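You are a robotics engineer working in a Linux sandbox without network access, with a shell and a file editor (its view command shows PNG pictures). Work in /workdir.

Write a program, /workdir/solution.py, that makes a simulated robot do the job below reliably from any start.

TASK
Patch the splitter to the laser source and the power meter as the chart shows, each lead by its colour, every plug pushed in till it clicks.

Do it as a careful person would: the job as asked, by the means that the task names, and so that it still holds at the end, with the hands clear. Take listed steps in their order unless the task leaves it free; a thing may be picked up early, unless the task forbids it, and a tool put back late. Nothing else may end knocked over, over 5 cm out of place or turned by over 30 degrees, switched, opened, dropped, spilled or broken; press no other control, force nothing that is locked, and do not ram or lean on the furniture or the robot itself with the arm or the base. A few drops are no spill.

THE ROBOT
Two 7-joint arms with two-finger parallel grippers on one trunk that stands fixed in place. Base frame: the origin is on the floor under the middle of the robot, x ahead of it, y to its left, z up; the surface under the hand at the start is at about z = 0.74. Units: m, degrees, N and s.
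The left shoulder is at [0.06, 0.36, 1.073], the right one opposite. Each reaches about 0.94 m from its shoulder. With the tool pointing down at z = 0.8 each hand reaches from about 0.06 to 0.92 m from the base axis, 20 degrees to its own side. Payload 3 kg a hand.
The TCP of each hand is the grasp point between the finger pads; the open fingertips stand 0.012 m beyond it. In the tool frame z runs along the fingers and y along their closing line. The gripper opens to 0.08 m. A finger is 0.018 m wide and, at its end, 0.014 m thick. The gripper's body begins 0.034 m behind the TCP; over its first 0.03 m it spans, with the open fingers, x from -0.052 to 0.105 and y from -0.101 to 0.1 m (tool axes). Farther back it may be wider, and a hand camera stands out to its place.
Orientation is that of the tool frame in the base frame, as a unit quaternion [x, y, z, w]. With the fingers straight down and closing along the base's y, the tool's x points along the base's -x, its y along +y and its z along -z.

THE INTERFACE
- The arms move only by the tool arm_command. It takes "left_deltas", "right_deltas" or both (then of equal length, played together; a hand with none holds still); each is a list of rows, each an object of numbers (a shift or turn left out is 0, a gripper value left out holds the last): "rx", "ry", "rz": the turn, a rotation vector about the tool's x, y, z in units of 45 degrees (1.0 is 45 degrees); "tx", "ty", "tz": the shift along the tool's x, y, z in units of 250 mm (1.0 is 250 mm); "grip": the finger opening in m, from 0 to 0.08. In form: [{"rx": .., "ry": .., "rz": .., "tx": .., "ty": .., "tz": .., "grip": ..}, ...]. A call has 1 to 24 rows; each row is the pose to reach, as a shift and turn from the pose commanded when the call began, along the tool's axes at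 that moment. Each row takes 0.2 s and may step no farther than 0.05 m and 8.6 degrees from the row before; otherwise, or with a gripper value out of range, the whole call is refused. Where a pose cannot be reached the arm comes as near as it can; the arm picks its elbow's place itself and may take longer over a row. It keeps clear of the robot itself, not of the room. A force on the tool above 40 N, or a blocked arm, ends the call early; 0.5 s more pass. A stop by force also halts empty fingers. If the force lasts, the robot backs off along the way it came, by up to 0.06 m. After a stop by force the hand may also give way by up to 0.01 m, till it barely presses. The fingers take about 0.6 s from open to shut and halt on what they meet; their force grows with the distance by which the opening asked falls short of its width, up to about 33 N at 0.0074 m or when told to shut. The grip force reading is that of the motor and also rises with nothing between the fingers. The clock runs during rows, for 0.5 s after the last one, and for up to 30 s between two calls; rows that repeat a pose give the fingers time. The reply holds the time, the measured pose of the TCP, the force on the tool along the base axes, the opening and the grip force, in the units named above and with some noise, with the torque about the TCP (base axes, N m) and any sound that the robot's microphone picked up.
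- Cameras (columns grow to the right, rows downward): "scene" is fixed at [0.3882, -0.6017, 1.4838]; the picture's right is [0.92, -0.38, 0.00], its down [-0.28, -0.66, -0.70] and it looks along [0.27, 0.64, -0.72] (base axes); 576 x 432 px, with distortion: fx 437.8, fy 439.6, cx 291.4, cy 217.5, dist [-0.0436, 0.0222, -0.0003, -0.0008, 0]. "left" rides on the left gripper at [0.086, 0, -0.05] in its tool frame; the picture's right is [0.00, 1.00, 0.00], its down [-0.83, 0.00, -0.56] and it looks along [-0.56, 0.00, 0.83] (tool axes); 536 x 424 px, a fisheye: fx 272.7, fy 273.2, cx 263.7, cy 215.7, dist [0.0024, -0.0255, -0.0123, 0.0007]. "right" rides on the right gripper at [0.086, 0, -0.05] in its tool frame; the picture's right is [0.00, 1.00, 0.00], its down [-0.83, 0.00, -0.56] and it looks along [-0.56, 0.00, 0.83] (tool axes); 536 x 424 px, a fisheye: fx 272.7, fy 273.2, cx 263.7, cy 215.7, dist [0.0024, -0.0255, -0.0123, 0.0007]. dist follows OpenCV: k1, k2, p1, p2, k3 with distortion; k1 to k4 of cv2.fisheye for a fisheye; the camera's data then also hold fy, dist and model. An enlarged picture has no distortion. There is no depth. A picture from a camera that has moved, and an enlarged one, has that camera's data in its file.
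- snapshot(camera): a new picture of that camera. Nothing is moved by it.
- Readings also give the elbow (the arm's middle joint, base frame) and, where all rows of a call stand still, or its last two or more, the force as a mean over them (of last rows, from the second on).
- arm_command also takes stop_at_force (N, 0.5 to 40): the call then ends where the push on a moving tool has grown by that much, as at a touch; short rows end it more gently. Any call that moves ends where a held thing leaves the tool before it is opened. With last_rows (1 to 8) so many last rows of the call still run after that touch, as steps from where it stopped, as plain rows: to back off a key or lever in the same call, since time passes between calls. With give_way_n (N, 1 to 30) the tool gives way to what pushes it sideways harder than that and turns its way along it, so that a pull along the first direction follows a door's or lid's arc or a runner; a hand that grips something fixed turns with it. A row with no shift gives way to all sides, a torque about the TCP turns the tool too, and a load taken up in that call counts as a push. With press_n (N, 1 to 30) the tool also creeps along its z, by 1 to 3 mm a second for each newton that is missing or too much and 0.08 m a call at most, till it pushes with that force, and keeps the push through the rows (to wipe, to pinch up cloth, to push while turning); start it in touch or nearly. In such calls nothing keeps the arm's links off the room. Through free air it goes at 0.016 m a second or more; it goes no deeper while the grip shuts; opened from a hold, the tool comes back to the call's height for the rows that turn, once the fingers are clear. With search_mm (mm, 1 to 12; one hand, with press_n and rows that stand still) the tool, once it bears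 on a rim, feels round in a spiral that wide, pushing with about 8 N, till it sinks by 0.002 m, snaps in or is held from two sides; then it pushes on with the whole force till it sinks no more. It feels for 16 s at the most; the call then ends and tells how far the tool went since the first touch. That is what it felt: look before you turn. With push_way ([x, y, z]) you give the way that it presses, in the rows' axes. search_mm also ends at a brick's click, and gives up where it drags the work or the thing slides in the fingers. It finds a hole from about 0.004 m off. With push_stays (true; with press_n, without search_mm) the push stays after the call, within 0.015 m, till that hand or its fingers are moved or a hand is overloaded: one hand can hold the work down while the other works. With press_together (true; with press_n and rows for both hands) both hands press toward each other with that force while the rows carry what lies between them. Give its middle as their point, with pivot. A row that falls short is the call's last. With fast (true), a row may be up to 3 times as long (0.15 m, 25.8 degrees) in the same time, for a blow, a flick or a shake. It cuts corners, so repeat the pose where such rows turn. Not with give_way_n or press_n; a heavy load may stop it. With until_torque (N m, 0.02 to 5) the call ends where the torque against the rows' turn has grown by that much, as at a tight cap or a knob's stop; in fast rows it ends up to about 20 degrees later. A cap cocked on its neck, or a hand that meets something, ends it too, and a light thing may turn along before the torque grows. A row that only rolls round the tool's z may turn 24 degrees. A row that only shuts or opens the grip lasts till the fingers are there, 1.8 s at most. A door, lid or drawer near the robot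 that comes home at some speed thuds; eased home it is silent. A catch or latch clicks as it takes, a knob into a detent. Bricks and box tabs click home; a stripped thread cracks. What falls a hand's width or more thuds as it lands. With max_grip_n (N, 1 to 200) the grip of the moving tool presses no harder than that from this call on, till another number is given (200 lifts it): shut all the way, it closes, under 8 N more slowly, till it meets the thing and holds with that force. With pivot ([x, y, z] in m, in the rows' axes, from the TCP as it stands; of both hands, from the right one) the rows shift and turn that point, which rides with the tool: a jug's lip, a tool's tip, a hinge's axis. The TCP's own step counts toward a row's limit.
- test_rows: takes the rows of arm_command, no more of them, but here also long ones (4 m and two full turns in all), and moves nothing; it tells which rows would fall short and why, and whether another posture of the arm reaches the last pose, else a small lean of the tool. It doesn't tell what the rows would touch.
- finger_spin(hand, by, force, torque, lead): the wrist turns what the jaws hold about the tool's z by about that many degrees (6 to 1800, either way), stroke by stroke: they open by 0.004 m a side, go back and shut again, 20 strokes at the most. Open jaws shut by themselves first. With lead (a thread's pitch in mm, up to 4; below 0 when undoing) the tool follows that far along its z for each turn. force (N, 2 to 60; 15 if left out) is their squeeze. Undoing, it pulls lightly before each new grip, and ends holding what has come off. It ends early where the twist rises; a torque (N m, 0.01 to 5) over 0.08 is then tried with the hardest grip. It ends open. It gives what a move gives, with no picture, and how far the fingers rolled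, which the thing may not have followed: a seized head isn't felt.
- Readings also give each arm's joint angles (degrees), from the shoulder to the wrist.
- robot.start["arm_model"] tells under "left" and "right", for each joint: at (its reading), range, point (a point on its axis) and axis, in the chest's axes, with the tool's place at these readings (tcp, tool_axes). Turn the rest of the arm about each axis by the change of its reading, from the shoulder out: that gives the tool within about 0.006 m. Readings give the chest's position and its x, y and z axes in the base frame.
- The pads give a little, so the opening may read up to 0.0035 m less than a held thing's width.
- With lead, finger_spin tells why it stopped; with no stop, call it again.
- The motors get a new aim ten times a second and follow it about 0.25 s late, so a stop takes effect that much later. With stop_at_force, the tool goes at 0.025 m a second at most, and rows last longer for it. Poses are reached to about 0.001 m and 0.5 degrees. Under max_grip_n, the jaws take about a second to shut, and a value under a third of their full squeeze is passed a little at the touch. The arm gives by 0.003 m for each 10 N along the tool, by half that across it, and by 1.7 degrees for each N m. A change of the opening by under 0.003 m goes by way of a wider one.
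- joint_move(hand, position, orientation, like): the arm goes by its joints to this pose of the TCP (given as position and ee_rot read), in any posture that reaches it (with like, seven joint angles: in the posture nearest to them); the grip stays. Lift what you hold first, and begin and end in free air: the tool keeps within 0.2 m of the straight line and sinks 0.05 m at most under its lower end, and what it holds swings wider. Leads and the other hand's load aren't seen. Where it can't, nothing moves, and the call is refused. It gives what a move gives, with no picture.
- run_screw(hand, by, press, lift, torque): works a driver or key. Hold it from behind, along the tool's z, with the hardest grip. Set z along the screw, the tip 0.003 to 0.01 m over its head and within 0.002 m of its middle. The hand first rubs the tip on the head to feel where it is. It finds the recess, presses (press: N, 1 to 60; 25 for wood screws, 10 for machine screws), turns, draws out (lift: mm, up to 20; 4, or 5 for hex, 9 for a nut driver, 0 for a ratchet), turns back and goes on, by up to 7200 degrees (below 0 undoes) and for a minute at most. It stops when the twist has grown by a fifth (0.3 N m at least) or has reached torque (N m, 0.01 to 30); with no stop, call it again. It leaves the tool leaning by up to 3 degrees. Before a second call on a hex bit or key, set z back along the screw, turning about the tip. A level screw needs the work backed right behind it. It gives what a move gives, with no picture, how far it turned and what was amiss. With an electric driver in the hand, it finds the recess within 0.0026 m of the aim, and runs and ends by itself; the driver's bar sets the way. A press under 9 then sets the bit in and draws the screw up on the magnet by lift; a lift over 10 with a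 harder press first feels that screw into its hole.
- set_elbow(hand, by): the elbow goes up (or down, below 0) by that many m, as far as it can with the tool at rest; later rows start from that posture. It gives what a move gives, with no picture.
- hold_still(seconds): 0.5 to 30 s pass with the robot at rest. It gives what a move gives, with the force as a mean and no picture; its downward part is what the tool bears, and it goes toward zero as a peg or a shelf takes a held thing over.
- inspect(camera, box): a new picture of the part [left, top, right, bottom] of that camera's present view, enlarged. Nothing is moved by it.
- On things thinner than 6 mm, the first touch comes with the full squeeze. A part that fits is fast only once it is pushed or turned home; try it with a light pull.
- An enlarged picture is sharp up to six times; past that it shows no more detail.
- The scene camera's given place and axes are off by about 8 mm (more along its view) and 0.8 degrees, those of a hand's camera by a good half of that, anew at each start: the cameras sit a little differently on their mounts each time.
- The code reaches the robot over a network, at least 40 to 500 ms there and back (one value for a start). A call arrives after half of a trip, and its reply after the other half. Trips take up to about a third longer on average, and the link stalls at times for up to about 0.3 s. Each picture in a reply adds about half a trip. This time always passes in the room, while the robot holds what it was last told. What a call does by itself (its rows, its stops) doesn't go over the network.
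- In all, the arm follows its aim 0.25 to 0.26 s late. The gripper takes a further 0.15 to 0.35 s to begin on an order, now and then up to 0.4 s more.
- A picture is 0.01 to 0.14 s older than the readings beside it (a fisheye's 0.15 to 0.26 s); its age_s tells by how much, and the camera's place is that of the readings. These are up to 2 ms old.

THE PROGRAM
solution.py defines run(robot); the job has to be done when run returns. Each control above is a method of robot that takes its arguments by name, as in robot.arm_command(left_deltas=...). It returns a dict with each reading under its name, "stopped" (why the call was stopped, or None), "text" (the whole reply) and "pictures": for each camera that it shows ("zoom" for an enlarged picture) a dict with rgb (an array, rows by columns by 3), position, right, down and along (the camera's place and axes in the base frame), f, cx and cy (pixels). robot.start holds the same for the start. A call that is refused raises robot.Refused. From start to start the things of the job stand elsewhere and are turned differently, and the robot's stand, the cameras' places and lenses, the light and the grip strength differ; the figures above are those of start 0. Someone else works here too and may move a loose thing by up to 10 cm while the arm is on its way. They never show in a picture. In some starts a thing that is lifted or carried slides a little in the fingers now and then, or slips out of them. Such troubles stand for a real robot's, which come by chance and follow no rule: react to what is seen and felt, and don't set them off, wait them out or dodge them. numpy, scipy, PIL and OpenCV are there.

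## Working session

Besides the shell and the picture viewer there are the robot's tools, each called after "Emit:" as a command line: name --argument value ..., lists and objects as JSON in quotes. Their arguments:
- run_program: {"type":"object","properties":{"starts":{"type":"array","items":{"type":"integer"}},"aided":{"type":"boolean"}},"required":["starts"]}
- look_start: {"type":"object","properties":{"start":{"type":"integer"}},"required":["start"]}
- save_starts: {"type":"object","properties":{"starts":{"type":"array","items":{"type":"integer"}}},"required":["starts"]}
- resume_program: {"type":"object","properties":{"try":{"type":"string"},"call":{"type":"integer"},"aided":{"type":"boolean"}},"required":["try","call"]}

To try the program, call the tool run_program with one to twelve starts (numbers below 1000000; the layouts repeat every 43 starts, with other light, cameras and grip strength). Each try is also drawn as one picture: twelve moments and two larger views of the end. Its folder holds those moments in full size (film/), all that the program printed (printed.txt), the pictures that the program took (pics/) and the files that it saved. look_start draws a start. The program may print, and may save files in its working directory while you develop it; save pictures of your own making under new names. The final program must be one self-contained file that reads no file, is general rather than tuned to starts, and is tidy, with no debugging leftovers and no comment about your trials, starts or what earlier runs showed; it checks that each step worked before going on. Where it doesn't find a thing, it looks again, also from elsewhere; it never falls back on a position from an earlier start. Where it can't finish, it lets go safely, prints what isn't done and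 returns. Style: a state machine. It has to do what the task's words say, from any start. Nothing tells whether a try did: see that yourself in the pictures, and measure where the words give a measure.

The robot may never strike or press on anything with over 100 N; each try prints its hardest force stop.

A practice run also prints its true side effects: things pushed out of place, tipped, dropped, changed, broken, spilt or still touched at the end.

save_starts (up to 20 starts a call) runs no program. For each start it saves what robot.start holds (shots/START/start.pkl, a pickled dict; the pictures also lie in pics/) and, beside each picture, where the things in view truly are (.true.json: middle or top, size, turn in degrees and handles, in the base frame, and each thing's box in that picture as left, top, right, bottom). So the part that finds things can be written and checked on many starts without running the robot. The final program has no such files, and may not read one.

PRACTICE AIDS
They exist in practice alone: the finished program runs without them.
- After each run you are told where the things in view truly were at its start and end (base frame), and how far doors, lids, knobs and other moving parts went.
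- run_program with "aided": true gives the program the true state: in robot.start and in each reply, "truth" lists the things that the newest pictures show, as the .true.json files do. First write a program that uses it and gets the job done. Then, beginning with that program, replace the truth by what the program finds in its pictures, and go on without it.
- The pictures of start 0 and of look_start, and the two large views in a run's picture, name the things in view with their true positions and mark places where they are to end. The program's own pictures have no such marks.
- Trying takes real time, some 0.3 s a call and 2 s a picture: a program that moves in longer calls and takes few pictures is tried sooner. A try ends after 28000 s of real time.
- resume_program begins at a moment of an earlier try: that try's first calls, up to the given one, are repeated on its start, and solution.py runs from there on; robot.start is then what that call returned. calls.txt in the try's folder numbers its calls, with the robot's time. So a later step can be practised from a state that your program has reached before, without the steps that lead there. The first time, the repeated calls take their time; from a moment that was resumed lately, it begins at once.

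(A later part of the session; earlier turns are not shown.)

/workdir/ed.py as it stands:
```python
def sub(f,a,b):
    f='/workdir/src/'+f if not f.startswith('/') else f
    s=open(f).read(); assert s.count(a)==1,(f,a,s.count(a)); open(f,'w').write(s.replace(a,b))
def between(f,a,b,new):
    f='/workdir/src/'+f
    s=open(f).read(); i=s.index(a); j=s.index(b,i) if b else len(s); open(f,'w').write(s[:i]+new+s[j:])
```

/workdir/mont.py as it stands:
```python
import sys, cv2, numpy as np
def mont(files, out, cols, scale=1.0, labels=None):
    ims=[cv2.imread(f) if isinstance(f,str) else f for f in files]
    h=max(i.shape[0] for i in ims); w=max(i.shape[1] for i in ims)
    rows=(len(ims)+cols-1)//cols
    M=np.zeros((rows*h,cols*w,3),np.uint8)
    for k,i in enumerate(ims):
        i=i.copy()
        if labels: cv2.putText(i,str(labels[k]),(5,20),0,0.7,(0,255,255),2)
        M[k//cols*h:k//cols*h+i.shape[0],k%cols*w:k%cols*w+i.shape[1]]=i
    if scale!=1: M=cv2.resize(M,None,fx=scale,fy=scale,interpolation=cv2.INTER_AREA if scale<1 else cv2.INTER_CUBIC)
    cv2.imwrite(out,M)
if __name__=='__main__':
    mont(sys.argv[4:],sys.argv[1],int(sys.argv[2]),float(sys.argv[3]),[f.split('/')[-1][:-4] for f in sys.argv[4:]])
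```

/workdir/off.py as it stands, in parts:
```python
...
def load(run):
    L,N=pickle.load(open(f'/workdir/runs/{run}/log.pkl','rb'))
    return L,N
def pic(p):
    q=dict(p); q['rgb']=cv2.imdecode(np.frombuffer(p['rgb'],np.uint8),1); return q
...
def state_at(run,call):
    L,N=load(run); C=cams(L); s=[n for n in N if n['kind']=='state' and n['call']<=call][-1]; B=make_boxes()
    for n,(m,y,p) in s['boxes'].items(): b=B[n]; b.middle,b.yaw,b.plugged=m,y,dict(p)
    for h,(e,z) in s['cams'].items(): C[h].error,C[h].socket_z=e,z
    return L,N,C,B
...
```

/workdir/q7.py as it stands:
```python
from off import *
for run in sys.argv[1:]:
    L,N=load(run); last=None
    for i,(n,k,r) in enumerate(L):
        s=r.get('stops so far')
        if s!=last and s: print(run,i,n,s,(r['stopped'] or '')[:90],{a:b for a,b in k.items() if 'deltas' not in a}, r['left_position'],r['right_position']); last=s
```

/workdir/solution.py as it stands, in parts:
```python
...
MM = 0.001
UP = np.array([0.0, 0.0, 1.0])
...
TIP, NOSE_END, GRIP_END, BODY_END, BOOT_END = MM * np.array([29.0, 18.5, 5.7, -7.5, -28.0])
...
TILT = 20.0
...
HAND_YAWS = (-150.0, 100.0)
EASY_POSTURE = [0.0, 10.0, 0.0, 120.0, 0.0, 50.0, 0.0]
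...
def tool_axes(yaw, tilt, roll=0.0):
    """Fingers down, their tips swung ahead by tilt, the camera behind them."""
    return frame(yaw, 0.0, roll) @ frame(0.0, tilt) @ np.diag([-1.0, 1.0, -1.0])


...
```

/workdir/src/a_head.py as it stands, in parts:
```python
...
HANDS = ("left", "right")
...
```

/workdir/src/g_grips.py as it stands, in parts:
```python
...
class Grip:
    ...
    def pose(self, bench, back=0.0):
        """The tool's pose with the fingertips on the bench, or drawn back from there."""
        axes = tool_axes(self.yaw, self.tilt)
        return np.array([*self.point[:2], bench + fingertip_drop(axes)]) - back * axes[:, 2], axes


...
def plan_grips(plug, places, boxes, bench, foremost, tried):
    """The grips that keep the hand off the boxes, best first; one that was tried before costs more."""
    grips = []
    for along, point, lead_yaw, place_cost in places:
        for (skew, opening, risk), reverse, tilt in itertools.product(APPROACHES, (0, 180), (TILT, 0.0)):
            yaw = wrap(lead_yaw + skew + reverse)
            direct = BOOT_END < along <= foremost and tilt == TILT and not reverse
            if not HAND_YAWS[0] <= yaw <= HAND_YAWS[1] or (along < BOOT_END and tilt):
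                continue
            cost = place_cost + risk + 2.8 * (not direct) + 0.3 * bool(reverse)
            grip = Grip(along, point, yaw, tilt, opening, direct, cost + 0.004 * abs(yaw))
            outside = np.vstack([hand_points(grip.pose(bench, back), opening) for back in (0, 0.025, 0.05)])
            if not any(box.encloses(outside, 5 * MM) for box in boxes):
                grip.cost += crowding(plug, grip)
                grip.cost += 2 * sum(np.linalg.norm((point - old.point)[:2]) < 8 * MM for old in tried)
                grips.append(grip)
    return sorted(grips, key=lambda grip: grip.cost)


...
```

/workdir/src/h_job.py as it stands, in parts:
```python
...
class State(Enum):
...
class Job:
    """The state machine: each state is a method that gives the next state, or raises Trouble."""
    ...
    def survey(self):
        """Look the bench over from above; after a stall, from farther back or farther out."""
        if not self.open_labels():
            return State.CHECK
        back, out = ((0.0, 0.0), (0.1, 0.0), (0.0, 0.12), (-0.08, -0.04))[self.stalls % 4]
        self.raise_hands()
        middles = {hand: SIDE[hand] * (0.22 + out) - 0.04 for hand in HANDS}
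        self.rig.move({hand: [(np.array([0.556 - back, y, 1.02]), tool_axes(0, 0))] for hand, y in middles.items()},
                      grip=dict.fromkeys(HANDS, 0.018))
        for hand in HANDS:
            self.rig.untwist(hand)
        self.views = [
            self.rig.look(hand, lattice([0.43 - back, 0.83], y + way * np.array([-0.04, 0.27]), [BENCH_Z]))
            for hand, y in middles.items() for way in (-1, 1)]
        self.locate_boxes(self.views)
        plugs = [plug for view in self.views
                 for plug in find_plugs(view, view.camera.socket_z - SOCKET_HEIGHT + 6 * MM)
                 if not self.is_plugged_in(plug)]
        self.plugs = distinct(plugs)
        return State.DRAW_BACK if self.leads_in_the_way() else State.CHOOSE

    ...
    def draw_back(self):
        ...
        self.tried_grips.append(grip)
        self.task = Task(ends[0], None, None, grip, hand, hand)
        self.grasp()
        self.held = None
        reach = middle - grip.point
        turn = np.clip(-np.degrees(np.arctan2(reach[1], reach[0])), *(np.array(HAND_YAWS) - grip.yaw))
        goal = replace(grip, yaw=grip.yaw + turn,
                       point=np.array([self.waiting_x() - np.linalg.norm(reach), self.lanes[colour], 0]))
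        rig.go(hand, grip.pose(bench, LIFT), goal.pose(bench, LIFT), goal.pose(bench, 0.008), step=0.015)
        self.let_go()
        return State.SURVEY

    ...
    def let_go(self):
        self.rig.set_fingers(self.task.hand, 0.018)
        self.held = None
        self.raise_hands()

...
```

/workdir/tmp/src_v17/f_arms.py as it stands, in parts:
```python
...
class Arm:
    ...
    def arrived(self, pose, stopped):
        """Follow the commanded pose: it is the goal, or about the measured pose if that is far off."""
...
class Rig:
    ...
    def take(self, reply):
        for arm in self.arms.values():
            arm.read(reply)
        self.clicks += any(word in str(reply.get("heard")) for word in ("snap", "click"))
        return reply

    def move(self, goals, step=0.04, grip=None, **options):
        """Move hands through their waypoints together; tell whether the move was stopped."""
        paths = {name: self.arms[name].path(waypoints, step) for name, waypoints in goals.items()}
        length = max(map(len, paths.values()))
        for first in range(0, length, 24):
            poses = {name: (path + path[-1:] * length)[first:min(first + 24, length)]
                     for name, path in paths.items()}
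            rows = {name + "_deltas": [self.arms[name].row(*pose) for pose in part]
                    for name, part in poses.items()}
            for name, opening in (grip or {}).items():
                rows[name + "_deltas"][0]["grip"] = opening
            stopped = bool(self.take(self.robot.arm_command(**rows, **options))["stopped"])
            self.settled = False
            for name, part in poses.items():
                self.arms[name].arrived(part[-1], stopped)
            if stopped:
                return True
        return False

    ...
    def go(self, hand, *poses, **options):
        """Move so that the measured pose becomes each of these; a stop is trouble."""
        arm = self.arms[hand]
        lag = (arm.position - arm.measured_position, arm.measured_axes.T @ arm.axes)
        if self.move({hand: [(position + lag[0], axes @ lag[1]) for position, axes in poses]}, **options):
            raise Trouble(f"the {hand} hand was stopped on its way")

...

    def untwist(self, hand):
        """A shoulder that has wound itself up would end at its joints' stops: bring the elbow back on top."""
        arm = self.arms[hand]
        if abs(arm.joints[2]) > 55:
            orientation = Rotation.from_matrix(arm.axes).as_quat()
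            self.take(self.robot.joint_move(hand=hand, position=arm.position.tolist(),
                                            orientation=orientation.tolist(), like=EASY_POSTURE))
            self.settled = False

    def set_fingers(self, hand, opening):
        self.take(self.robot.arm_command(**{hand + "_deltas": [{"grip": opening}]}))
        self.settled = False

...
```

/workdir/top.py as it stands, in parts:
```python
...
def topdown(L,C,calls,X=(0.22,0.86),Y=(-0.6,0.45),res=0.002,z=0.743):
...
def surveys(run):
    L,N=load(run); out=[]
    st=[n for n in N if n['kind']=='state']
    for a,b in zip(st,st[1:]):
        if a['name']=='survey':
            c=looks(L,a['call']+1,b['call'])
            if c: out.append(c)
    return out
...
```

View /workdir/tmp/top.png

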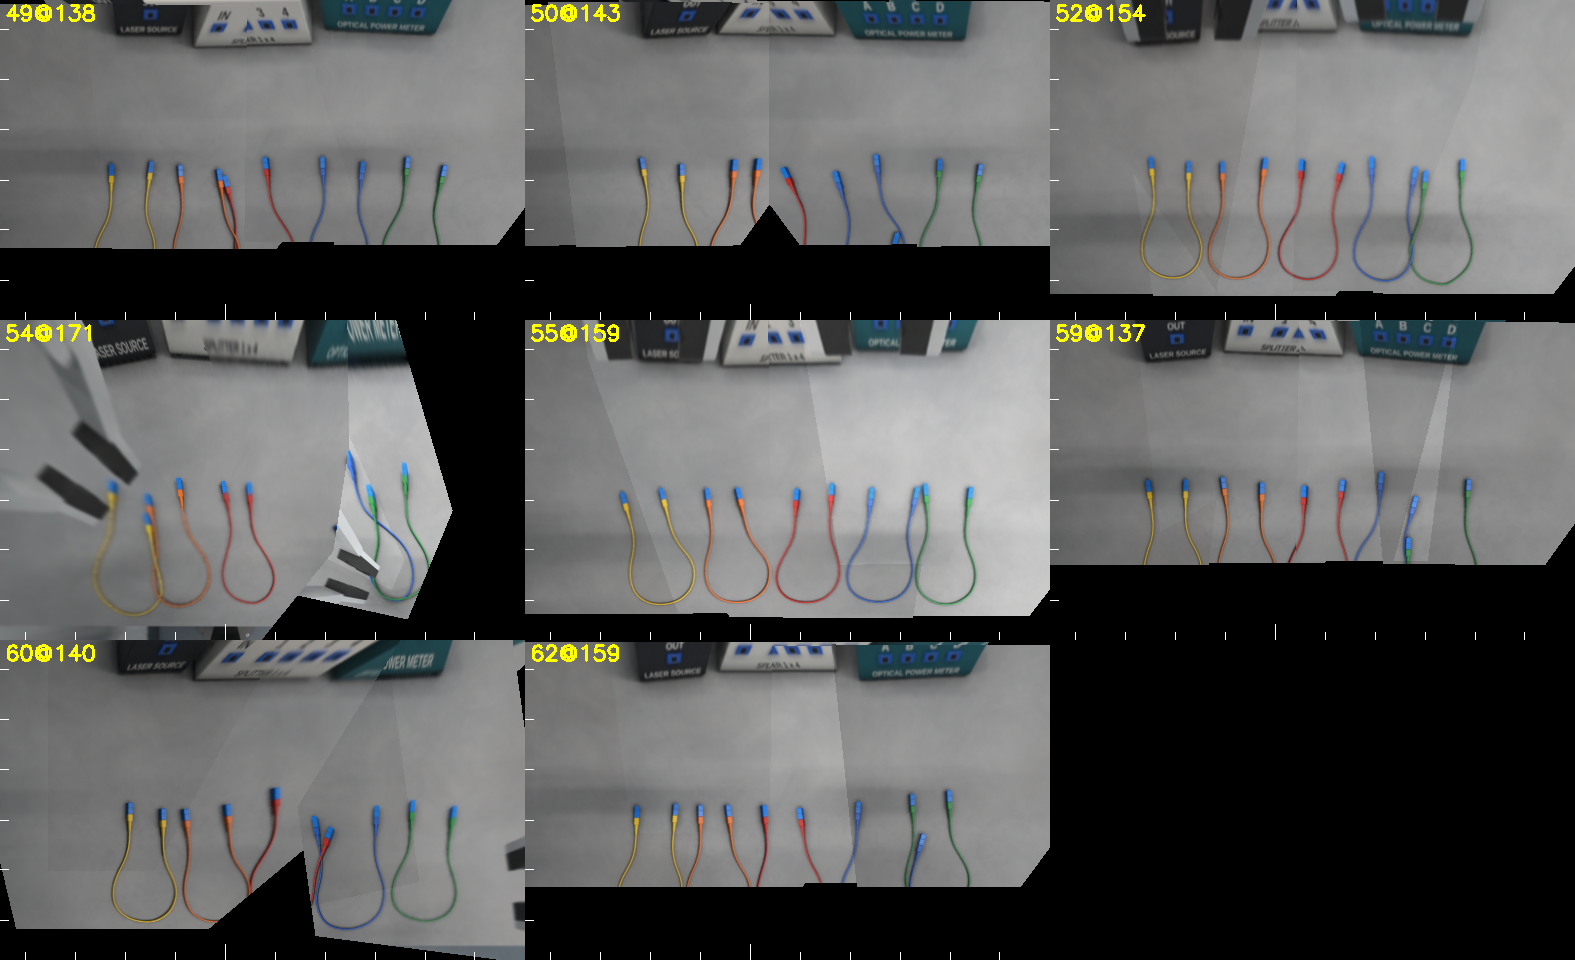

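```bash
cd /workdir && cat > seq.py <<'E'
"""seq.py run...: the close views of draw_back, top-down"""
from top import *
ims=[];labs=[]
for run in sys.argv[1:]:
    S=surveys(run); L,N,C,B=state_at(run,S[0][0])
    for c in S[:6]: ims.append(topdown(L,C,c,X=(0.3,0.8),Y=(-0.52,0.3),res=0.0025)); labs.append(f'{run[9:]}@{c[-1]}')
mont(ims,'tmp/top.png',6,1.0,labs)
E
python3 seq.py 018_start49 018_start59 018_start50 018_start62 018_start60 018_start54
cat > q24.py <<'E'
from off import *
run=sys.argv[1]; L,N=load(run)
for i in range(int(sys.argv[2]),int(sys.argv[3])):
    n,k,r=L[i]
    if n in('arm_command','joint_move'):
        s=f'{i} {n[:5]} '
        for h in HANDS:
            if h+'_deltas' in k or k.get('hand')==h:
                A=Rotation.from_quat(r[h+'_ee_rot']).as_matrix(); y=np.degrees(np.arctan2(-A[0,1],A[1,1]))
                s+=f"{h[0]}{len(k.get(h+'_deltas',[]))} {np.round(np.array(r[h+'_position'])*1000).astype(int)} y{y:.0f} J{np.round(r[h+'_joint angles']).astype(int)} "
        print(s,(r.get('stopped') or '')[:60], 'SHORT' if 'short' in r['text'] else '')
E
python3 q24.py 018_start60 34 141
```

```text
34 arm_c l8 [ 556  180 1020] y-0 J[ 12   0   8 127   0  53  20] r8 [ 556 -260 1020] y0 J[ 121   10 -111  131   12   54    2]   
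35 joint r0 [ 556 -260 1020] y0 J[ 19  -4  -7 131   0  53  12]   
41 arm_c l6 [528 139 948] y0 J[ 14   9  10 125   3  55  22] r6 [ 549 -420  990] y0 J[ 10  -3 -16 135  -1  48  -6]   
45 arm_c l17 [439 114 868] y-79 J[ 15   6  18 147  -4  27 -43]   
46 arm_c l11 [439 113 770] y-79 J[ 20  23  10 144 -17  14 -33]   
47 arm_c l9 [439 113 755] y-79 J[ 22  26   8 143 -18  12 -32]   
48 arm_c l11 [438 113 752] y-79 J[ 22  26   8 143 -18  11 -32]  stopped in row 7 (left hand): the force on the tool changed  
49 arm_c l2 [438 113 752] y-79 J[ 22  26   8 143 -18  11 -32]   
50 arm_c l1 [438 113 753] y-79 J[ 22  26   8 143 -18  12 -32]   
51 arm_c l23 [307 166 762] y-95 J[ 32  16  -3 166 -33  -1 -32]   
52 arm_c l1 [307 166 762] y-95 J[ 32  16  -3 166 -33  -1 -32]   
53 arm_c l7 [307 166 880] y-95 J[ 10 -19  34 171  24  27 -73]   
54 arm_c l13 [ 557  181 1020] y-0 J[-19   0  39 127   0  54  19] r13 [ 556 -260 1021] y0 J[ 17  -4  -6 131   0  53  12]   
60 arm_c l6 [542  53 948] y0 J[-10  22  44 114 -11  58  40] r6 [ 549 -420  990] y0 J[  8  -3 -15 135  -1  48  -6]   
64 arm_c l16 [444  83 869] y72 J[  3  10  32 143 -11  29 116]   
65 arm_c l11 [444  82 769] y72 J[ 24  25  10 140 -16  16 120]   
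66 arm_c l8 [445  83 756] y72 J[ 34  27   1 139  -1  14 108]   
67 arm_c l12 [445  82 752] y72 J[ 41  28  -3 139   8  13 102]  stopped in row 6 (left hand): the force on the tool changed  
68 arm_c l2 [445  82 754] y72 J[ 41  28  -4 139   8  13 102]   
69 arm_c l1 [445  82 754] y72 J[ 41  28  -4 139   8  13 102]   
70 arm_c l24 [303  25 762] y87 J[ 95  27 -30 146  54  16 102]   
71 arm_c l1 [303  25 762] y87 J[ 95  27 -30 146  54  16 102]   
72 arm_c l7 [303  26 880] y87 J[149  16 -90 152  31  32 119]   
73 arm_c l12 [ 554  181 1020] y0 J[ 132    1 -112  127    1   54   19] r12 [ 556 -261 1020] y0 J[ 17  -4  -5 131   0  53  11]   
74 joint l0 [ 556  180 1020] y0 J[114   0 -94 126   0  54  20]   
80 arm_c l8 [550 421 989] y0 J[ 111    6 -119  135    7   48  -12] r8 [ 586 -276  952] y0 J[ 15  11  -6 121   3  58   6]   
84 arm_c r20 [ 494 -286  869] y92 J[ 10   4   0 149   0  27 -82]   
85 arm_c r11 [ 495 -286  770] y91 J[  9  22   0 146   0  12 -81]   
86 arm_c r8 [ 495 -287  756] y92 J[  9  24   0 146  -1  10 -82]   
87 arm_c r12 [ 494 -287  752] y92 J[  9  25   0 146  -1  10 -82]  stopped in row 8 (right hand): the force on the tool changed 
88 arm_c r2 [ 495 -287  754] y92 J[  9  25   0 146  -1  10 -82]   
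89 arm_c r1 [ 495 -287  754] y92 J[  9  25   0 146  -1  10 -82]   
90 arm_c r24 [ 307 -254  774] y85 J[ 108   27  -60  166   91   24 -125]   
91 arm_c r2 [ 306 -254  761] y85 J[ 105   31  -56  164   97   26 -129]   
92 arm_c r1 [ 306 -254  761] y85 J[ 105   31  -56  164   97   26 -129]   
93 arm_c r7 [ 307 -254  880] y85 J[ 152   52 -108  174   68   54 -106]   
94 arm_c l12 [ 556  181 1020] y0 J[111   4 -92 127   5  54  16] r12 [ 556 -260 1019] y0 J[  98   53 -100  126   54   76  -27]   
95 joint l0 [ 556  180 1020] y0 J[ 43   0 -23 127   0  53  20]   
96 joint r0 [ 556 -260 1020] y-0 J[ 11  -4   1 131   0  53  12]   
102 arm_c l8 [550 420 989] y0 J[ 28  -4 -35 135  -3  48  -5] r8 [ 533 -167  952] y-0 J[ 16   7   6 126   3  56  19]   
106 arm_c r19 [ 428 -183  869] y-87 J[ 19   0   6 155   0  25 112]   
107 arm_c r11 [ 427 -184  768] y-87 J[ 26  19   0 152   2   8 111]   
108 arm_c r8 [ 428 -183  757] y-87 J[ 33  22  -4 151  14   7 102]   
109 arm_c r7 [ 428 -184  753] y-87 J[ 32  23  -4 151  14   6 102]   
110 arm_c r1 [ 428 -184  753] y-87 J[ 33  23  -4 151  14   7 102]   
111 arm_c r23 [ 299 -114  761] y-101 J[ 97  24 -35 155  74  14  92]   
112 arm_c r1 [ 299 -114  761] y-101 J[ 97  24 -35 155  74  14  92]   
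113 arm_c r7 [ 298 -115  880] y-101 J[ 163   30 -106  163   51   38  111]   
114 arm_c l14 [ 555  179 1019] y-0 J[ 39   0 -19 127   0  53  20] r14 [ 556 -261 1020] y-0 J[ 128    8 -118  131    8   53    5]   
115 joint r0 [ 556 -260 1020] y-0 J[ 13  -4  -1 131   0  53  12]   
121 arm_c l8 [550 421 990] y-0 J[ 25  -4 -32 135  -2  48  -6] r8 [ 593 -424  952] y-0 J[ -1  12  -5 120   0  58  -6]   
125 arm_c r16 [ 512 -468  869] y-73 J[  0   8 -13 144   4  28  57]   
126 arm_c r11 [ 512 -468  770] y-73 J[ -4  24  -8 142  13  15  51]   
127 arm_c r9 [ 512 -469  756] y-73 J[ -4  27  -7 141  14  13  50]   
128 arm_c r6 [ 512 -469  752] y-73 J[ -5  27  -6 141  14  13  50]   
129 arm_c r1 [ 511 -468  752] y-73 J[ -5  27  -6 141  14  12  49]   
130 arm_c r24 [ 308 -395  799] y-95 J[107  56 -78 172  96  55  32]   
131 arm_c r4 [ 308 -395  762] y-96 J[ 99  58 -66 168 106  54  28]   
132 arm_c r1 [ 308 -395  762] y-96 J[ 99  58 -66 168 106  54  28]   
133 arm_c r7 [ 308 -395  880] y-96 J[-93  18  96 155 145 -32 -50]   
134 arm_c l13 [552 351 999] y-0 J[ 28  -5 -27 135  -3  49   3] r13 [ 343 -376  899] y-82 J[-78   9  81 146 164 -33 -82]   SHORT
135 joint r0 [ 343 -376  899] y-82 J[-43 -39  54 174  48  42  47]   
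```

View /workdir/tmp/top.png

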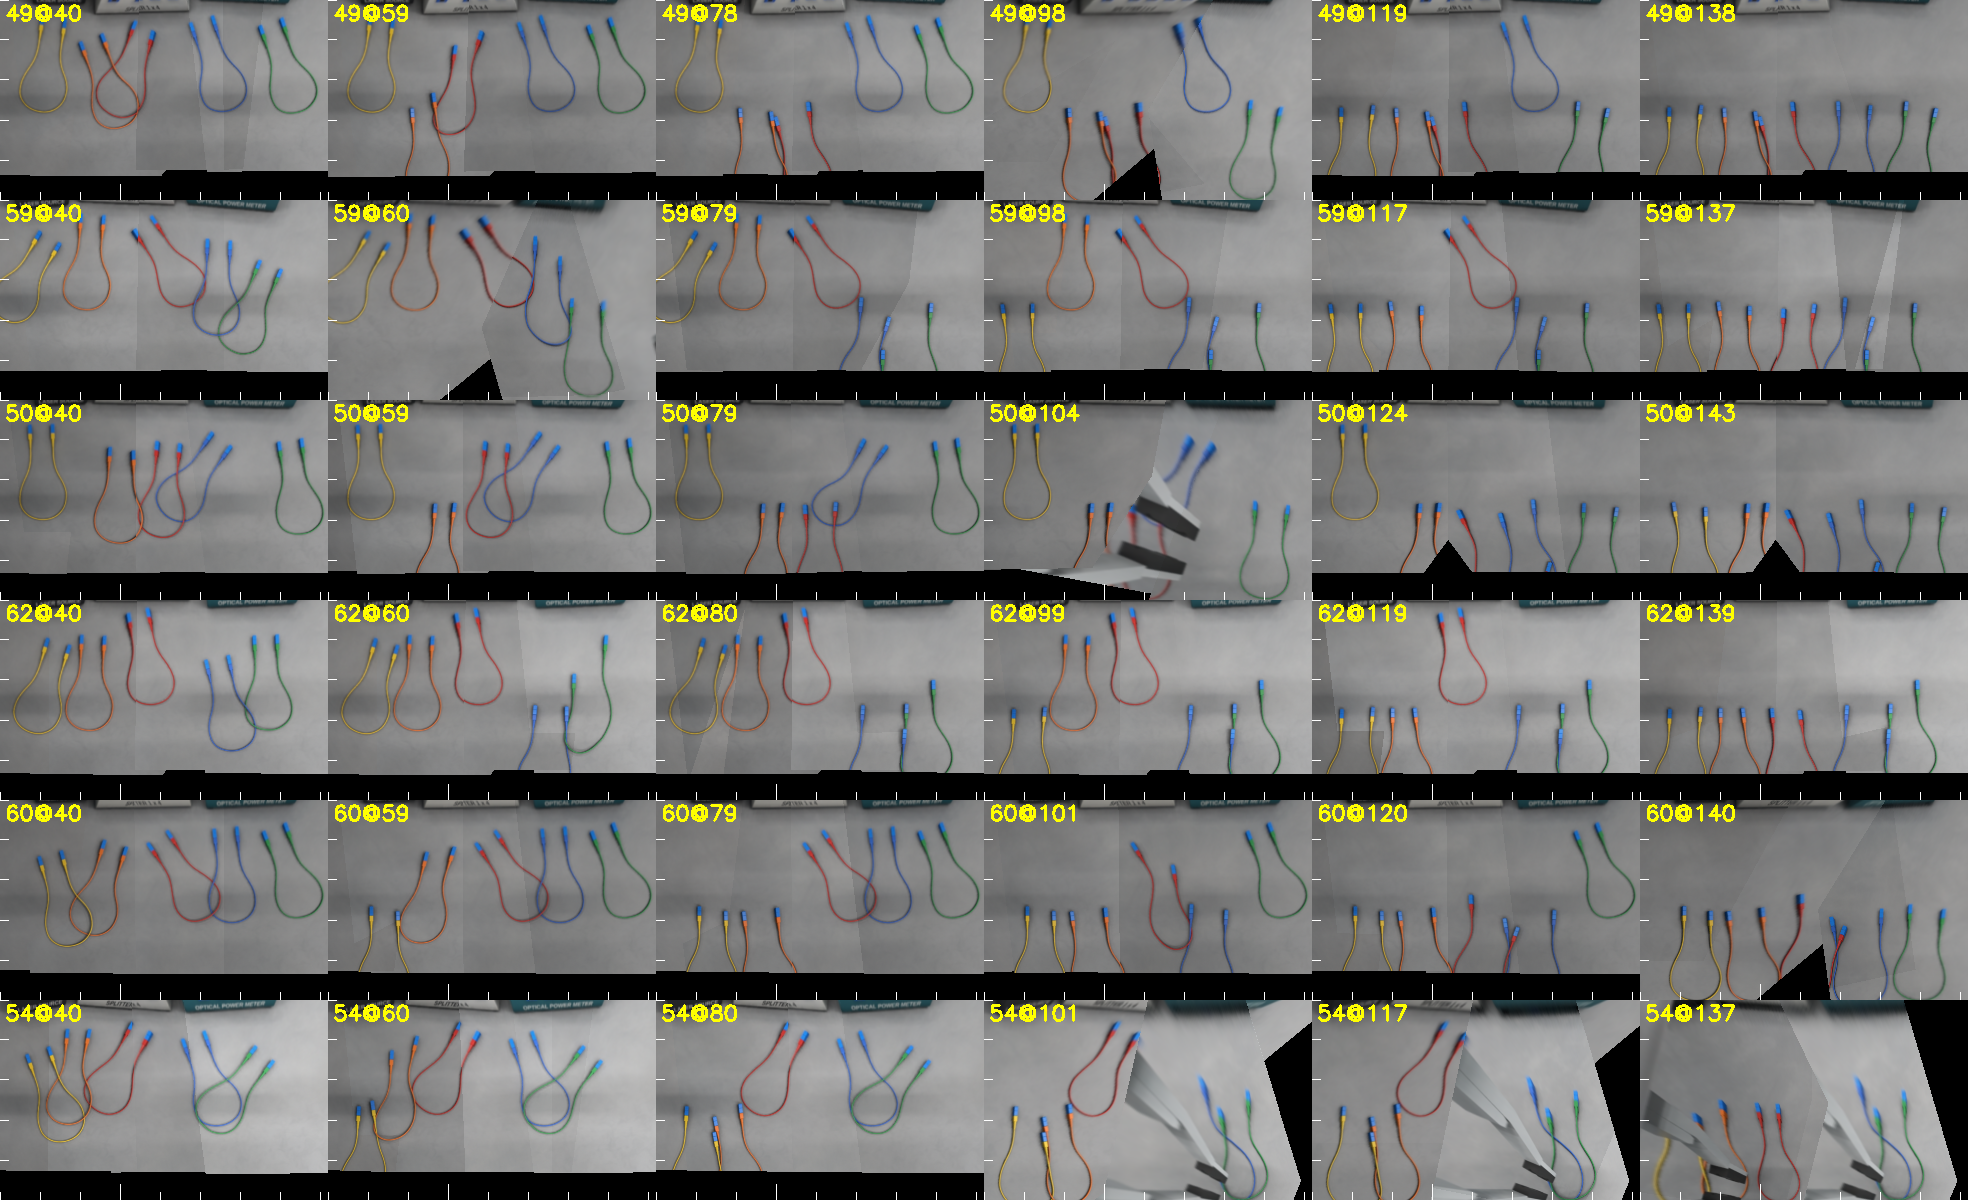

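```bash
cd /workdir && python3 - <<'E'
from ed import *
sub('f_arms.py','''            for name, part in poses.items():
                self.arms[name].arrived(part[-1], stopped)
''','''            for name, part in poses.items():
                stopped |= np.linalg.norm(self.arms[name].measured_position - part[-1][0]) > 12 * MM
            for name, part in poses.items():
                self.arms[name].arrived(part[-1], stopped)
''')
sub('f_arms.py','tell whether the move was stopped."""','tell whether the move was stopped or fell short."""')
between('f_arms.py','    def untwist','    def set_fingers','''    def travel(self, goals, **options):
        """Move hands to poses in free air. An arm that falls short or has wound itself up goes by its joints."""
        stopped = self.move({hand: [pose] for hand, pose in goals.items()}, **options)
        for hand, (position, axes) in goals.items():
            arm = self.arms[hand]
            if stopped or abs(arm.joints[2]) > 55:
                self.take(self.robot.joint_move(hand=hand, position=position.tolist(), like=EASY_POSTURE,
                                                orientation=Rotation.from_matrix(axes).as_quat().tolist()))
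                arm.position, arm.axes = position, axes

''')
sub('h_job.py','''        self.rig.move({hand: [(np.array([0.556 - back, y, 1.02]), tool_axes(0, 0))] for hand, y in middles.items()},
                      grip=dict.fromkeys(HANDS, 0.018))
        for hand in HANDS:
            self.rig.untwist(hand)
''','''        self.rig.travel({hand: (np.array([0.556 - back, y, 1.02]), tool_axes(0, 0)) for hand, y in middles.items()},
                        grip=dict.fromkeys(HANDS, 0.018))
''')
sub('h_job.py','''        rig.go(hand, grip.pose(bench, LIFT), goal.pose(bench, LIFT), goal.pose(bench, 0.008), step=0.015)
        self.let_go()
''','''        position, axes = goal.pose(bench)
        rig.go(hand, (arm.measured_position + [-0.02, 0, 0.28], arm.measured_axes), step=0.02)
        peek(rig)
        rig.go(hand, (position + [0.265, 0, 0.28], axes), step=0.02)
        peek(rig)
        rig.go(hand, *[(position + [x, 0, z], axes) for x, z in ((0.185, 0.225), (0.075, 0.13), (0, 0.008))], step=0.02)
        rig.set_fingers(hand, 0.018)
        rig.go(hand, (position + 0.04 * UP, axes), (position + [0.14, 0, 0.12], axes))
''')
sub('g_grips.py','''            if not HAND_YAWS[0] <= yaw <= HAND_YAWS[1] or (along < BOOT_END and tilt):''','''            if not HAND_YAWS[0] <= yaw <= HAND_YAWS[1] or (along < BOOT_END and tilt != CABLE_TILT):''')
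E
cat > exp.py <<'E'

def _choose(s): return State.PARK
Job.choose=_choose
def peek(rig): rig.robot.inspect(camera='scene',box=[120,40,440,420])
_run2=run
def run(robot):
    global CABLE_TILT
    CABLE_TILT=TILT if robot.start['left_position'][0]<0.553 else 0.0
    print('tilt',CABLE_TILT); _run2(robot)
E
cat src/*.py dev.py exp.py > solution.py && python3 -c "import solution"; python3 - <<'E'
from off import *
L,N=load('018_start49'); 
for t in L[138][2]['truth'][:3]: print(t)
E
```

```text
{'name': 'yellow test lead', 'centre': [0.38, 0.198, 0.742], 'corners': [[0.31, 0.24, 0.741], [0.321, 0.157, 0.741], [0.486, 0.154, 0.744], [0.48, 0.227, 0.744]], 'top_z': 0.744}
{'name': 'yellow plug', 'centre': [0.504, 0.227, 0.744], 'size': [0.009, 0.007, 0.057], 'yaw': -91.0, 'tilt': 90, 'foot_top_z': [0.74, 0.747]}
{'name': 'yellow plug', 'centre': [0.51, 0.151, 0.744], 'size': [0.009, 0.007, 0.057], 'yaw': -98.0, 'tilt': 90, 'foot_top_z': [0.74, 0.747]}
```

Emit:
run_program --starts '[49,59,52,50,54,60,62]' --aided true

```text
start 49: the program ran to its end; ended at 314 s after 159 calls; force stops 0; side effects: none; picture: runs/019_start49/film.png
truly, at the start (base frame, m): yellow test lead middle [0.602, 0.189, 0.742]; yellow plug middle [0.731, 0.198, 0.744], turned -99.0 degrees; yellow plug middle [0.722, 0.142, 0.744], turned -99.0 degrees; blue test lead middle [0.601, -0.251, 0.742]; blue plug middle [0.713, -0.186, 0.744], turned -72.0 degrees; blue plug middle [0.73, -0.24, 0.744], turned -72.0 degrees; orange test lead middle [0.56, 0.021, 0.742]; orange plug middle [0.668, 0.091, 0.744], turned -69.0 degrees; orange plug middle [0.688, 0.039, 0.744], turned -69.0 degrees; green test lead middle [0.597, -0.426, 0.742]; green plug middle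 [0.706, -0.358, 0.744], turned -71.0 degrees; green plug middle [0.725, -0.411, 0.744], turned -71.0 degrees; red test lead middle [0.588, -0.01, 0.742]; red plug middle [0.72, -0.026, 0.744], turned -110.0 degrees; red plug middle [0.693, -0.079, 0.744], turned -105.0 degrees; laser source middle [0.854, 0.154, 0.792], turned -90.0 degrees
truly, at the end (base frame, m): yellow test lead middle [0.372, 0.211, 0.743]; yellow plug middle [0.405, 0.185, 0.745], turned -13.0 degrees; yellow plug middle [0.514, 0.158, 0.744], turned -97.0 degrees; blue test lead middle [0.385, -0.223, 0.742]; blue plug middle [0.52, -0.183, 0.744], turned -83.0 degrees; blue plug middle [0.505, -0.263, 0.744], turned -95.0 degrees; orange test lead middle [0.405, 0.037, 0.742]; orange plug middle [0.507, 0.095, 0.744], turned -75.0 degrees; orange plug middle [0.472, 0.132, 0.744], turned -26.0 degrees; green test lead middle [0.39, -0.368, 0.742]; green plug middle [0.527, -0.332, 0.744], turned -84.0 degrees; green plug middle [0.507, -0.405, 0.744], turned -93.0 degrees; red test lead middle [0.379, -0.073, 0.743]; red plug middle [0.509, -0.036, 0.744], turned -85.0 degrees; red plug middle [0.504, -0.117, 0.744], turned -96.0 degrees; power meter middle [0.858, -0.313, 0.792], turned -93.0 degrees
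tilt 0.0
Not done: no plug in socket OUT, IN, 1, 2, 3, 4, A, B, C, D
began 00:44:18 real 517 cpu 57 calls 159

start 59: the program ran to its end; ended at 346 s after 181 calls; force stops 0; side effects: none; picture: runs/019_start59/film.png
truly, at the start (base frame, m): yellow test lead middle [0.572, 0.254, 0.742]; yellow plug middle [0.695, 0.214, 0.744], turned -120.0 degrees; yellow plug middle [0.667, 0.166, 0.744], turned -120.0 degrees; blue test lead middle [0.544, -0.24, 0.743]; blue plug middle [0.672, -0.216, 0.744], turned -92.0 degrees; blue plug middle [0.668, -0.272, 0.744], turned -92.0 degrees; orange test lead middle [0.607, 0.082, 0.742]; orange plug middle [0.735, 0.102, 0.744], turned -94.0 degrees; orange plug middle [0.731, 0.046, 0.744], turned -94.0 degrees; green test lead middle [0.495, -0.314, 0.742]; green plug middle [0.622, -0.337, 0.744], turned -113.0 degrees; green plug middle [0.6, -0.388, 0.744], turned -113.0 degrees; red test lead middle [0.612, -0.14, 0.742]; red plug middle [0.701, -0.047, 0.744], turned -56.0 degrees; red plug middle [0.732, -0.093, 0.744], turned -56.0 degrees; laser source middle [0.845, 0.2, 0.792], turned -85.0 degrees
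truly, at the end (base frame, m): yellow test lead middle [0.396, 0.205, 0.742]; yellow plug middle [0.522, 0.239, 0.744], turned -82.0 degrees; yellow plug middle [0.524, 0.169, 0.744], turned -98.0 degrees; blue test lead middle [0.356, -0.203, 0.743]; blue plug middle [0.441, -0.252, 0.744], turned -139.0 degrees; blue plug middle [0.485, -0.246, 0.746], turned -96.0 degrees; orange test lead middle [0.388, 0.059, 0.742]; orange plug middle [0.507, 0.065, 0.744], turned -107.0 degrees; orange plug middle [0.517, 0.029, 0.744], turned -92.0 degrees; green test lead middle [0.392, -0.356, 0.742]; green plug middle [0.512, -0.323, 0.744], turned -75.0 degrees; green plug middle [0.526, -0.381, 0.744], turned -96.0 degrees; red test lead middle [0.393, -0.067, 0.742]; red plug middle [0.529, -0.091, 0.744], turned -108.0 degrees; red plug middle [0.496, -0.101, 0.745], turned -109.0 degrees; power meter middle [0.843, -0.28, 0.792], turned -95.0 degrees
tilt 20.0
Not done: no plug in socket OUT, IN, 1, 2, 3, 4, A, B, C, D
began 00:43:34 real 590 cpu 61 calls 181

start 52: the program ran to its end; ended at 339 s after 179 calls; force stops 1, the hardest at 40 N; side effects: none; picture: runs/019_start52/film.png
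truly, at the start (base frame, m): yellow test lead middle [0.533, 0.222, 0.742]; yellow plug middle [0.659, 0.249, 0.744], turned -90.0 degrees; yellow plug middle [0.659, 0.193, 0.744], turned -90.0 degrees; blue test lead middle [0.558, -0.269, 0.742]; blue plug middle [0.658, -0.188, 0.744], turned -66.0 degrees; blue plug middle [0.685, -0.238, 0.744], turned -65.0 degrees; orange test lead middle [0.611, 0.048, 0.742]; orange plug middle [0.73, 0.098, 0.744], turned -80.0 degrees; orange plug middle [0.74, 0.043, 0.744], turned -80.0 degrees; green test lead middle [0.549, -0.327, 0.742]; green plug middle [0.678, -0.316, 0.744], turned -95.0 degrees; green plug middle [0.671, -0.372, 0.744], turned -96.0 degrees; red test lead middle [0.61, -0.116, 0.742]; red plug middle [0.73, -0.068, 0.744], turned -81.0 degrees; red plug middle [0.739, -0.124, 0.744], turned -81.0 degrees; laser source middle [0.837, 0.222, 0.792], turned -86.0 degrees
truly, at the end (base frame, m): yellow test lead middle [0.377, 0.221, 0.742]; yellow plug middle [0.47, 0.217, 0.744], turned -123.0 degrees; yellow plug middle [0.521, 0.176, 0.744], turned -97.0 degrees; blue test lead middle [0.4, -0.05, 0.744]; blue plug middle [0.3, -0.081, 0.746], turned -154.0 degrees; blue plug middle [0.5, -0.229, 0.744], turned 25.0 degrees; orange test lead middle [0.385, 0.072, 0.742]; orange plug middle [0.505, 0.094, 0.744], turned -97.0 degrees; orange plug middle [0.518, 0.024, 0.744], turned -98.0 degrees; green test lead middle [0.384, -0.356, 0.742]; green plug middle [0.515, -0.31, 0.744], turned -82.0 degrees; green plug middle [0.474, -0.491, 0.744], turned -149.0 degrees; red test lead middle [0.387, -0.076, 0.745]; red plug middle [0.508, -0.044, 0.744], turned -88.0 degrees; red plug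 middle [0.519, -0.115, 0.744], turned -96.0 degrees; power meter middle [0.858, -0.282, 0.792], turned -93.0 degrees
tilt 0.0
Not done: no plug in socket OUT, IN, 1, 2, 3, 4, A, B, C, D
began 00:44:18 real 570 cpu 61 calls 179

start 50: the program ran to its end; ended at 347 s after 159 calls; force stops 0; side effects: none; picture: runs/019_start50/film.png
truly, at the start (base frame, m): yellow test lead middle [0.583, 0.194, 0.742]; yellow plug middle [0.709, 0.225, 0.744], turned -89.0 degrees; yellow plug middle [0.71, 0.169, 0.744], turned -89.0 degrees; blue test lead middle [0.574, -0.164, 0.742]; blue plug middle [0.693, -0.216, 0.744], turned -126.0 degrees; blue plug middle [0.66, -0.261, 0.744], turned -126.0 degrees; orange test lead middle [0.523, 0.003, 0.743]; orange plug middle [0.653, 0.029, 0.744], turned -93.0 degrees; orange plug middle [0.645, -0.03, 0.744], turned -88.0 degrees; green test lead middle [0.544, -0.445, 0.742]; green plug middle [0.664, -0.398, 0.744], turned -82.0 degrees; green plug middle [0.673, -0.454, 0.744], turned -82.0 degrees; red test lead middle [0.538, -0.107, 0.743]; red plug middle [0.666, -0.093, 0.744], turned -96.0 degrees; red plug middle [0.66, -0.149, 0.744], turned -96.0 degrees; laser source middle [0.851, 0.152, 0.792], turned -87.0 degrees
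truly, at the end (base frame, m): yellow test lead middle [0.388, 0.157, 0.742]; yellow plug middle [0.516, 0.148, 0.745], turned -97.0 degrees; yellow plug middle [0.505, 0.158, 0.744], turned -82.0 degrees; blue test lead middle [0.383, -0.253, 0.742]; blue plug middle [0.502, -0.241, 0.744], turned -101.0 degrees; blue plug middle [0.514, -0.291, 0.744], turned -95.0 degrees; orange test lead middle [0.391, 0.024, 0.742]; orange plug middle [0.53, 0.058, 0.744], turned -85.0 degrees; orange plug middle [0.505, -0.018, 0.744], turned -95.0 degrees; green test lead middle [0.385, -0.405, 0.742]; green plug middle [0.518, -0.364, 0.744], turned -83.0 degrees; green plug middle [0.505, -0.451, 0.744], turned -106.0 degrees; red test lead middle [0.386, -0.113, 0.742]; red plug middle [0.507, -0.072, 0.744], turned -88.0 degrees; red plug middle [0.516, -0.182, 0.744], turned -112.0 degrees; power meter middle [0.844, -0.322, 0.792], turned -91.0 degrees
tilt 0.0
Not done: no plug in socket OUT, IN, 1, 2, 3, 4, A, B, C, D
began 00:43:36 real 552 cpu 55 calls 159

start 54: the program ran to its end; ended at 390 s after 214 calls; force stops 0; side effects: none; picture: runs/019_start54/film.png
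truly, at the start (base frame, m): yellow test lead middle [0.527, 0.155, 0.742]; yellow plug middle [0.637, 0.223, 0.744], turned -71.0 degrees; yellow plug middle [0.655, 0.171, 0.744], turned -71.0 degrees; blue test lead middle [0.564, -0.236, 0.742]; blue plug middle [0.673, -0.167, 0.744], turned -72.0 degrees; blue plug middle [0.692, -0.22, 0.744], turned -71.0 degrees; orange test lead middle [0.573, 0.125, 0.743]; orange plug middle [0.698, 0.135, 0.744], turned -95.0 degrees; orange plug middle [0.698, 0.083, 0.744], turned -101.0 degrees; green test lead middle [0.543, -0.265, 0.743]; green plug middle [0.66, -0.322, 0.744], turned -128.0 degrees; green plug middle [0.624, -0.365, 0.744], turned -128.0 degrees; red test lead middle [0.596, 0.019, 0.742]; red plug middle [0.72, -0.017, 0.744], turned -118.0 degrees; red plug middle [0.693, -0.066, 0.744], turned -118.0 degrees; laser source middle [0.838, 0.212, 0.792], turned -79.0 degrees
truly, at the end (base frame, m): yellow test lead middle [0.527, 0.154, 0.742]; yellow plug middle [0.638, 0.224, 0.744], turned -70.0 degrees; yellow plug middle [0.655, 0.17, 0.744], turned -70.0 degrees; blue test lead middle [0.401, -0.323, 0.747]; blue plug middle [0.441, -0.302, 0.754], turned -94.0 degrees; blue plug middle [0.549, -0.233, 0.744], turned -58.0 degrees; orange test lead middle [0.574, 0.124, 0.743]; orange plug middle [0.697, 0.135, 0.744], turned -94.0 degrees; orange plug middle [0.701, 0.083, 0.744], turned -100.0 degrees; green test lead middle [0.383, -0.354, 0.742]; green plug middle [0.492, -0.291, 0.746], turned -81.0 degrees; green plug middle [0.524, -0.402, 0.744], turned -109.0 degrees; red test lead middle [0.592, 0.024, 0.742]; red plug middle [0.712, -0.012, 0.744], turned -115.0 degrees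; red plug middle [0.696, -0.063, 0.744], turned -126.0 degrees; power meter middle [0.838, -0.27, 0.792], turned -86.0 degrees
tilt 20.0
DRAW_BACK: the fingers missed the yellow lead
DRAW_BACK: the fingers missed the blue lead
DRAW_BACK: the fingers missed the orange lead
DRAW_BACK: the fingers missed the red lead
DRAW_BACK: the blue lead can't be taken by its loop
DRAW_BACK: the fingers missed the yellow lead
DRAW_BACK: the fingers missed the orange lead
DRAW_BACK: the fingers missed the red lead
DRAW_BACK: the blue lead can't be taken by its loop
Not done: no plug in socket OUT, IN, 1, 2, 3, 4, A, B, C, D
began 00:43:37 real 581 cpu 73 calls 214

start 60: the program ran to its end; ended at 376 s after 205 calls; force stops 0; side effects: none; picture: runs/019_start60/film.png
truly, at the start (base frame, m): yellow test lead middle [0.516, 0.136, 0.743]; yellow plug middle [0.63, 0.195, 0.744], turned -75.0 degrees; yellow plug middle [0.645, 0.141, 0.744], turned -75.0 degrees; blue test lead middle [0.574, -0.276, 0.742]; blue plug middle [0.697, -0.236, 0.744], turned -84.0 degrees; blue plug middle [0.702, -0.292, 0.744], turned -85.0 degrees; orange test lead middle [0.542, 0.059, 0.742]; orange plug middle [0.671, 0.048, 0.744], turned -107.0 degrees; orange plug middle [0.654, -0.005, 0.744], turned -107.0 degrees; green test lead middle [0.585, -0.436, 0.742]; green plug middle [0.693, -0.365, 0.744], turned -69.0 degrees; green plug middle [0.713, -0.417, 0.744], turned -69.0 degrees; red test lead middle [0.575, -0.176, 0.742]; red plug middle [0.667, -0.085, 0.744], turned -57.0 degrees; red plug middle [0.697, -0.132, 0.744], turned -57.0 degrees; laser source middle [0.858, 0.15, 0.792], turned -88.0 degrees
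truly, at the end (base frame, m): yellow test lead middle [0.514, 0.143, 0.742]; yellow plug middle [0.631, 0.195, 0.744], turned -75.0 degrees; yellow plug middle [0.644, 0.141, 0.744], turned -77.0 degrees; blue test lead middle [0.393, -0.262, 0.742]; blue plug middle [0.525, -0.222, 0.744], turned -73.0 degrees; blue plug middle [0.514, -0.296, 0.744], turned -95.0 degrees; orange test lead middle [0.384, 0.051, 0.742]; orange plug middle [0.505, 0.055, 0.744], turned -95.0 degrees; orange plug middle [0.513, 0.01, 0.744], turned -100.0 degrees; green test lead middle [0.395, -0.392, 0.742]; green plug middle [0.513, -0.403, 0.744], turned -97.0 degrees; green plug middle [0.525, -0.394, 0.744], turned -88.0 degrees; red test lead middle [0.393, -0.106, 0.742]; red plug middle [0.55, -0.071, 0.744], turned -80.0 degrees; red plug middle [0.488, -0.15, 0.744], turned -94.0 degrees; power meter middle [0.847, -0.321, 0.792], turned -87.0 degrees
tilt 20.0
DRAW_BACK: the fingers missed the yellow lead
DRAW_BACK: the fingers missed the red lead
DRAW_BACK: the fingers missed the yellow lead
DRAW_BACK: the fingers missed the yellow lead
Not done: no plug in socket OUT, IN, 1, 2, 3, 4, A, B, C, D
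began 00:43:35 real 574 cpu 67 calls 205

start 62: the program ran to its end; ended at 557 s after 241 calls; force stops 0; side effects: none; picture: runs/019_start62/film.png
truly, at the start (base frame, m): yellow test lead middle [0.548, 0.2, 0.742]; yellow plug middle [0.676, 0.19, 0.744], turned -107.0 degrees; yellow plug middle [0.66, 0.136, 0.744], turned -107.0 degrees; blue test lead middle [0.503, -0.274, 0.742]; blue plug middle [0.621, -0.22, 0.744], turned -78.0 degrees; blue plug middle [0.632, -0.275, 0.744], turned -78.0 degrees; orange test lead middle [0.557, 0.077, 0.742]; orange plug middle [0.684, 0.099, 0.744], turned -92.0 degrees; orange plug middle [0.681, 0.043, 0.744], turned -92.0 degrees; green test lead middle [0.555, -0.369, 0.742]; green plug middle [0.68, -0.335, 0.744], turned -87.0 degrees; green plug middle [0.682, -0.391, 0.744], turned -87.0 degrees; red test lead middle [0.619, -0.072, 0.742]; red plug middle [0.738, -0.021, 0.744], turned -79.0 degrees; red plug middle [0.748, -0.076, 0.744], turned -79.0 degrees; power meter middle [0.848, -0.325, 0.792], turned -87.0 degrees
truly, at the end (base frame, m): yellow test lead middle [0.547, 0.199, 0.742]; yellow plug middle [0.676, 0.19, 0.744], turned -107.0 degrees; yellow plug middle [0.66, 0.136, 0.744], turned -107.0 degrees; blue test lead middle [0.496, -0.286, 0.742]; blue plug middle [0.62, -0.22, 0.744], turned -77.0 degrees; blue plug middle [0.615, -0.286, 0.744], turned -71.0 degrees; orange test lead middle [0.395, 0.051, 0.742]; orange plug middle [0.522, 0.084, 0.744], turned -84.0 degrees; orange plug middle [0.524, 0.028, 0.744], turned -92.0 degrees; green test lead middle [0.395, -0.363, 0.743]; green plug middle [0.526, -0.328, 0.747], turned -83.0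 degrees; green plug middle [0.519, -0.393, 0.744], turned -93.0 degrees; red test lead middle [0.68, -0.053, 0.742]; red plug middle [0.575, -0.076, 0.744], turned -61.0 degrees; red plug middle [0.553, -0.117, 0.744], turned -71.0 degrees; power meter middle [0.848, -0.325, 0.792], turned -87.0 degrees
tilt 20.0
DRAW_BACK: the fingers missed the blue lead
DRAW_BACK: the fingers missed the yellow lead
DRAW_BACK: the fingers missed the orange lead
DRAW_BACK: the right hand was stopped on its way
DRAW_BACK: the fingers missed the blue lead
DRAW_BACK: the fingers missed the yellow lead
DRAW_BACK: the right hand was stopped on its way
DRAW_BACK: the fingers missed the blue lead
DRAW_BACK: the fingers missed the yellow lead
Not done: no plug in socket OUT, IN, 1, 2, 3, 4, A, B, C, D
began 00:44:18 real 679 cpu 77 calls 241
```

```bash
cd /workdir && cat > pk.py <<'E'
from off import *
ims=[];labs=[]
for run in sys.argv[1:]:
    L,N=load(run)
    for i,(n,k,r) in enumerate(L):
        if n=='inspect' and k['camera']=='scene':
            ims.append(pic(r['pictures']['zoom'])['rgb'][...,::-1].copy()); labs.append(f'{run[9:]}@{i}')
mont(ims[:12],'tmp/pk.png',6,0.7,labs[:12])
E
python3 pk.py 019_start49 019_start50; python3 q7.py 019_start52 2>&1 | head; python3 seq.py 019_start49 019_start52 019_start50 019_start59
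```

```text
019_start52 48 arm_command 1, the hardest at 40 N stopped in row 5 (left hand): the force on the tool passed its limit at 40 N (the readings {'stop_at_force': 3} [0.4519, 0.2146, 0.7523] [0.5497, -0.4218, 0.99]
```

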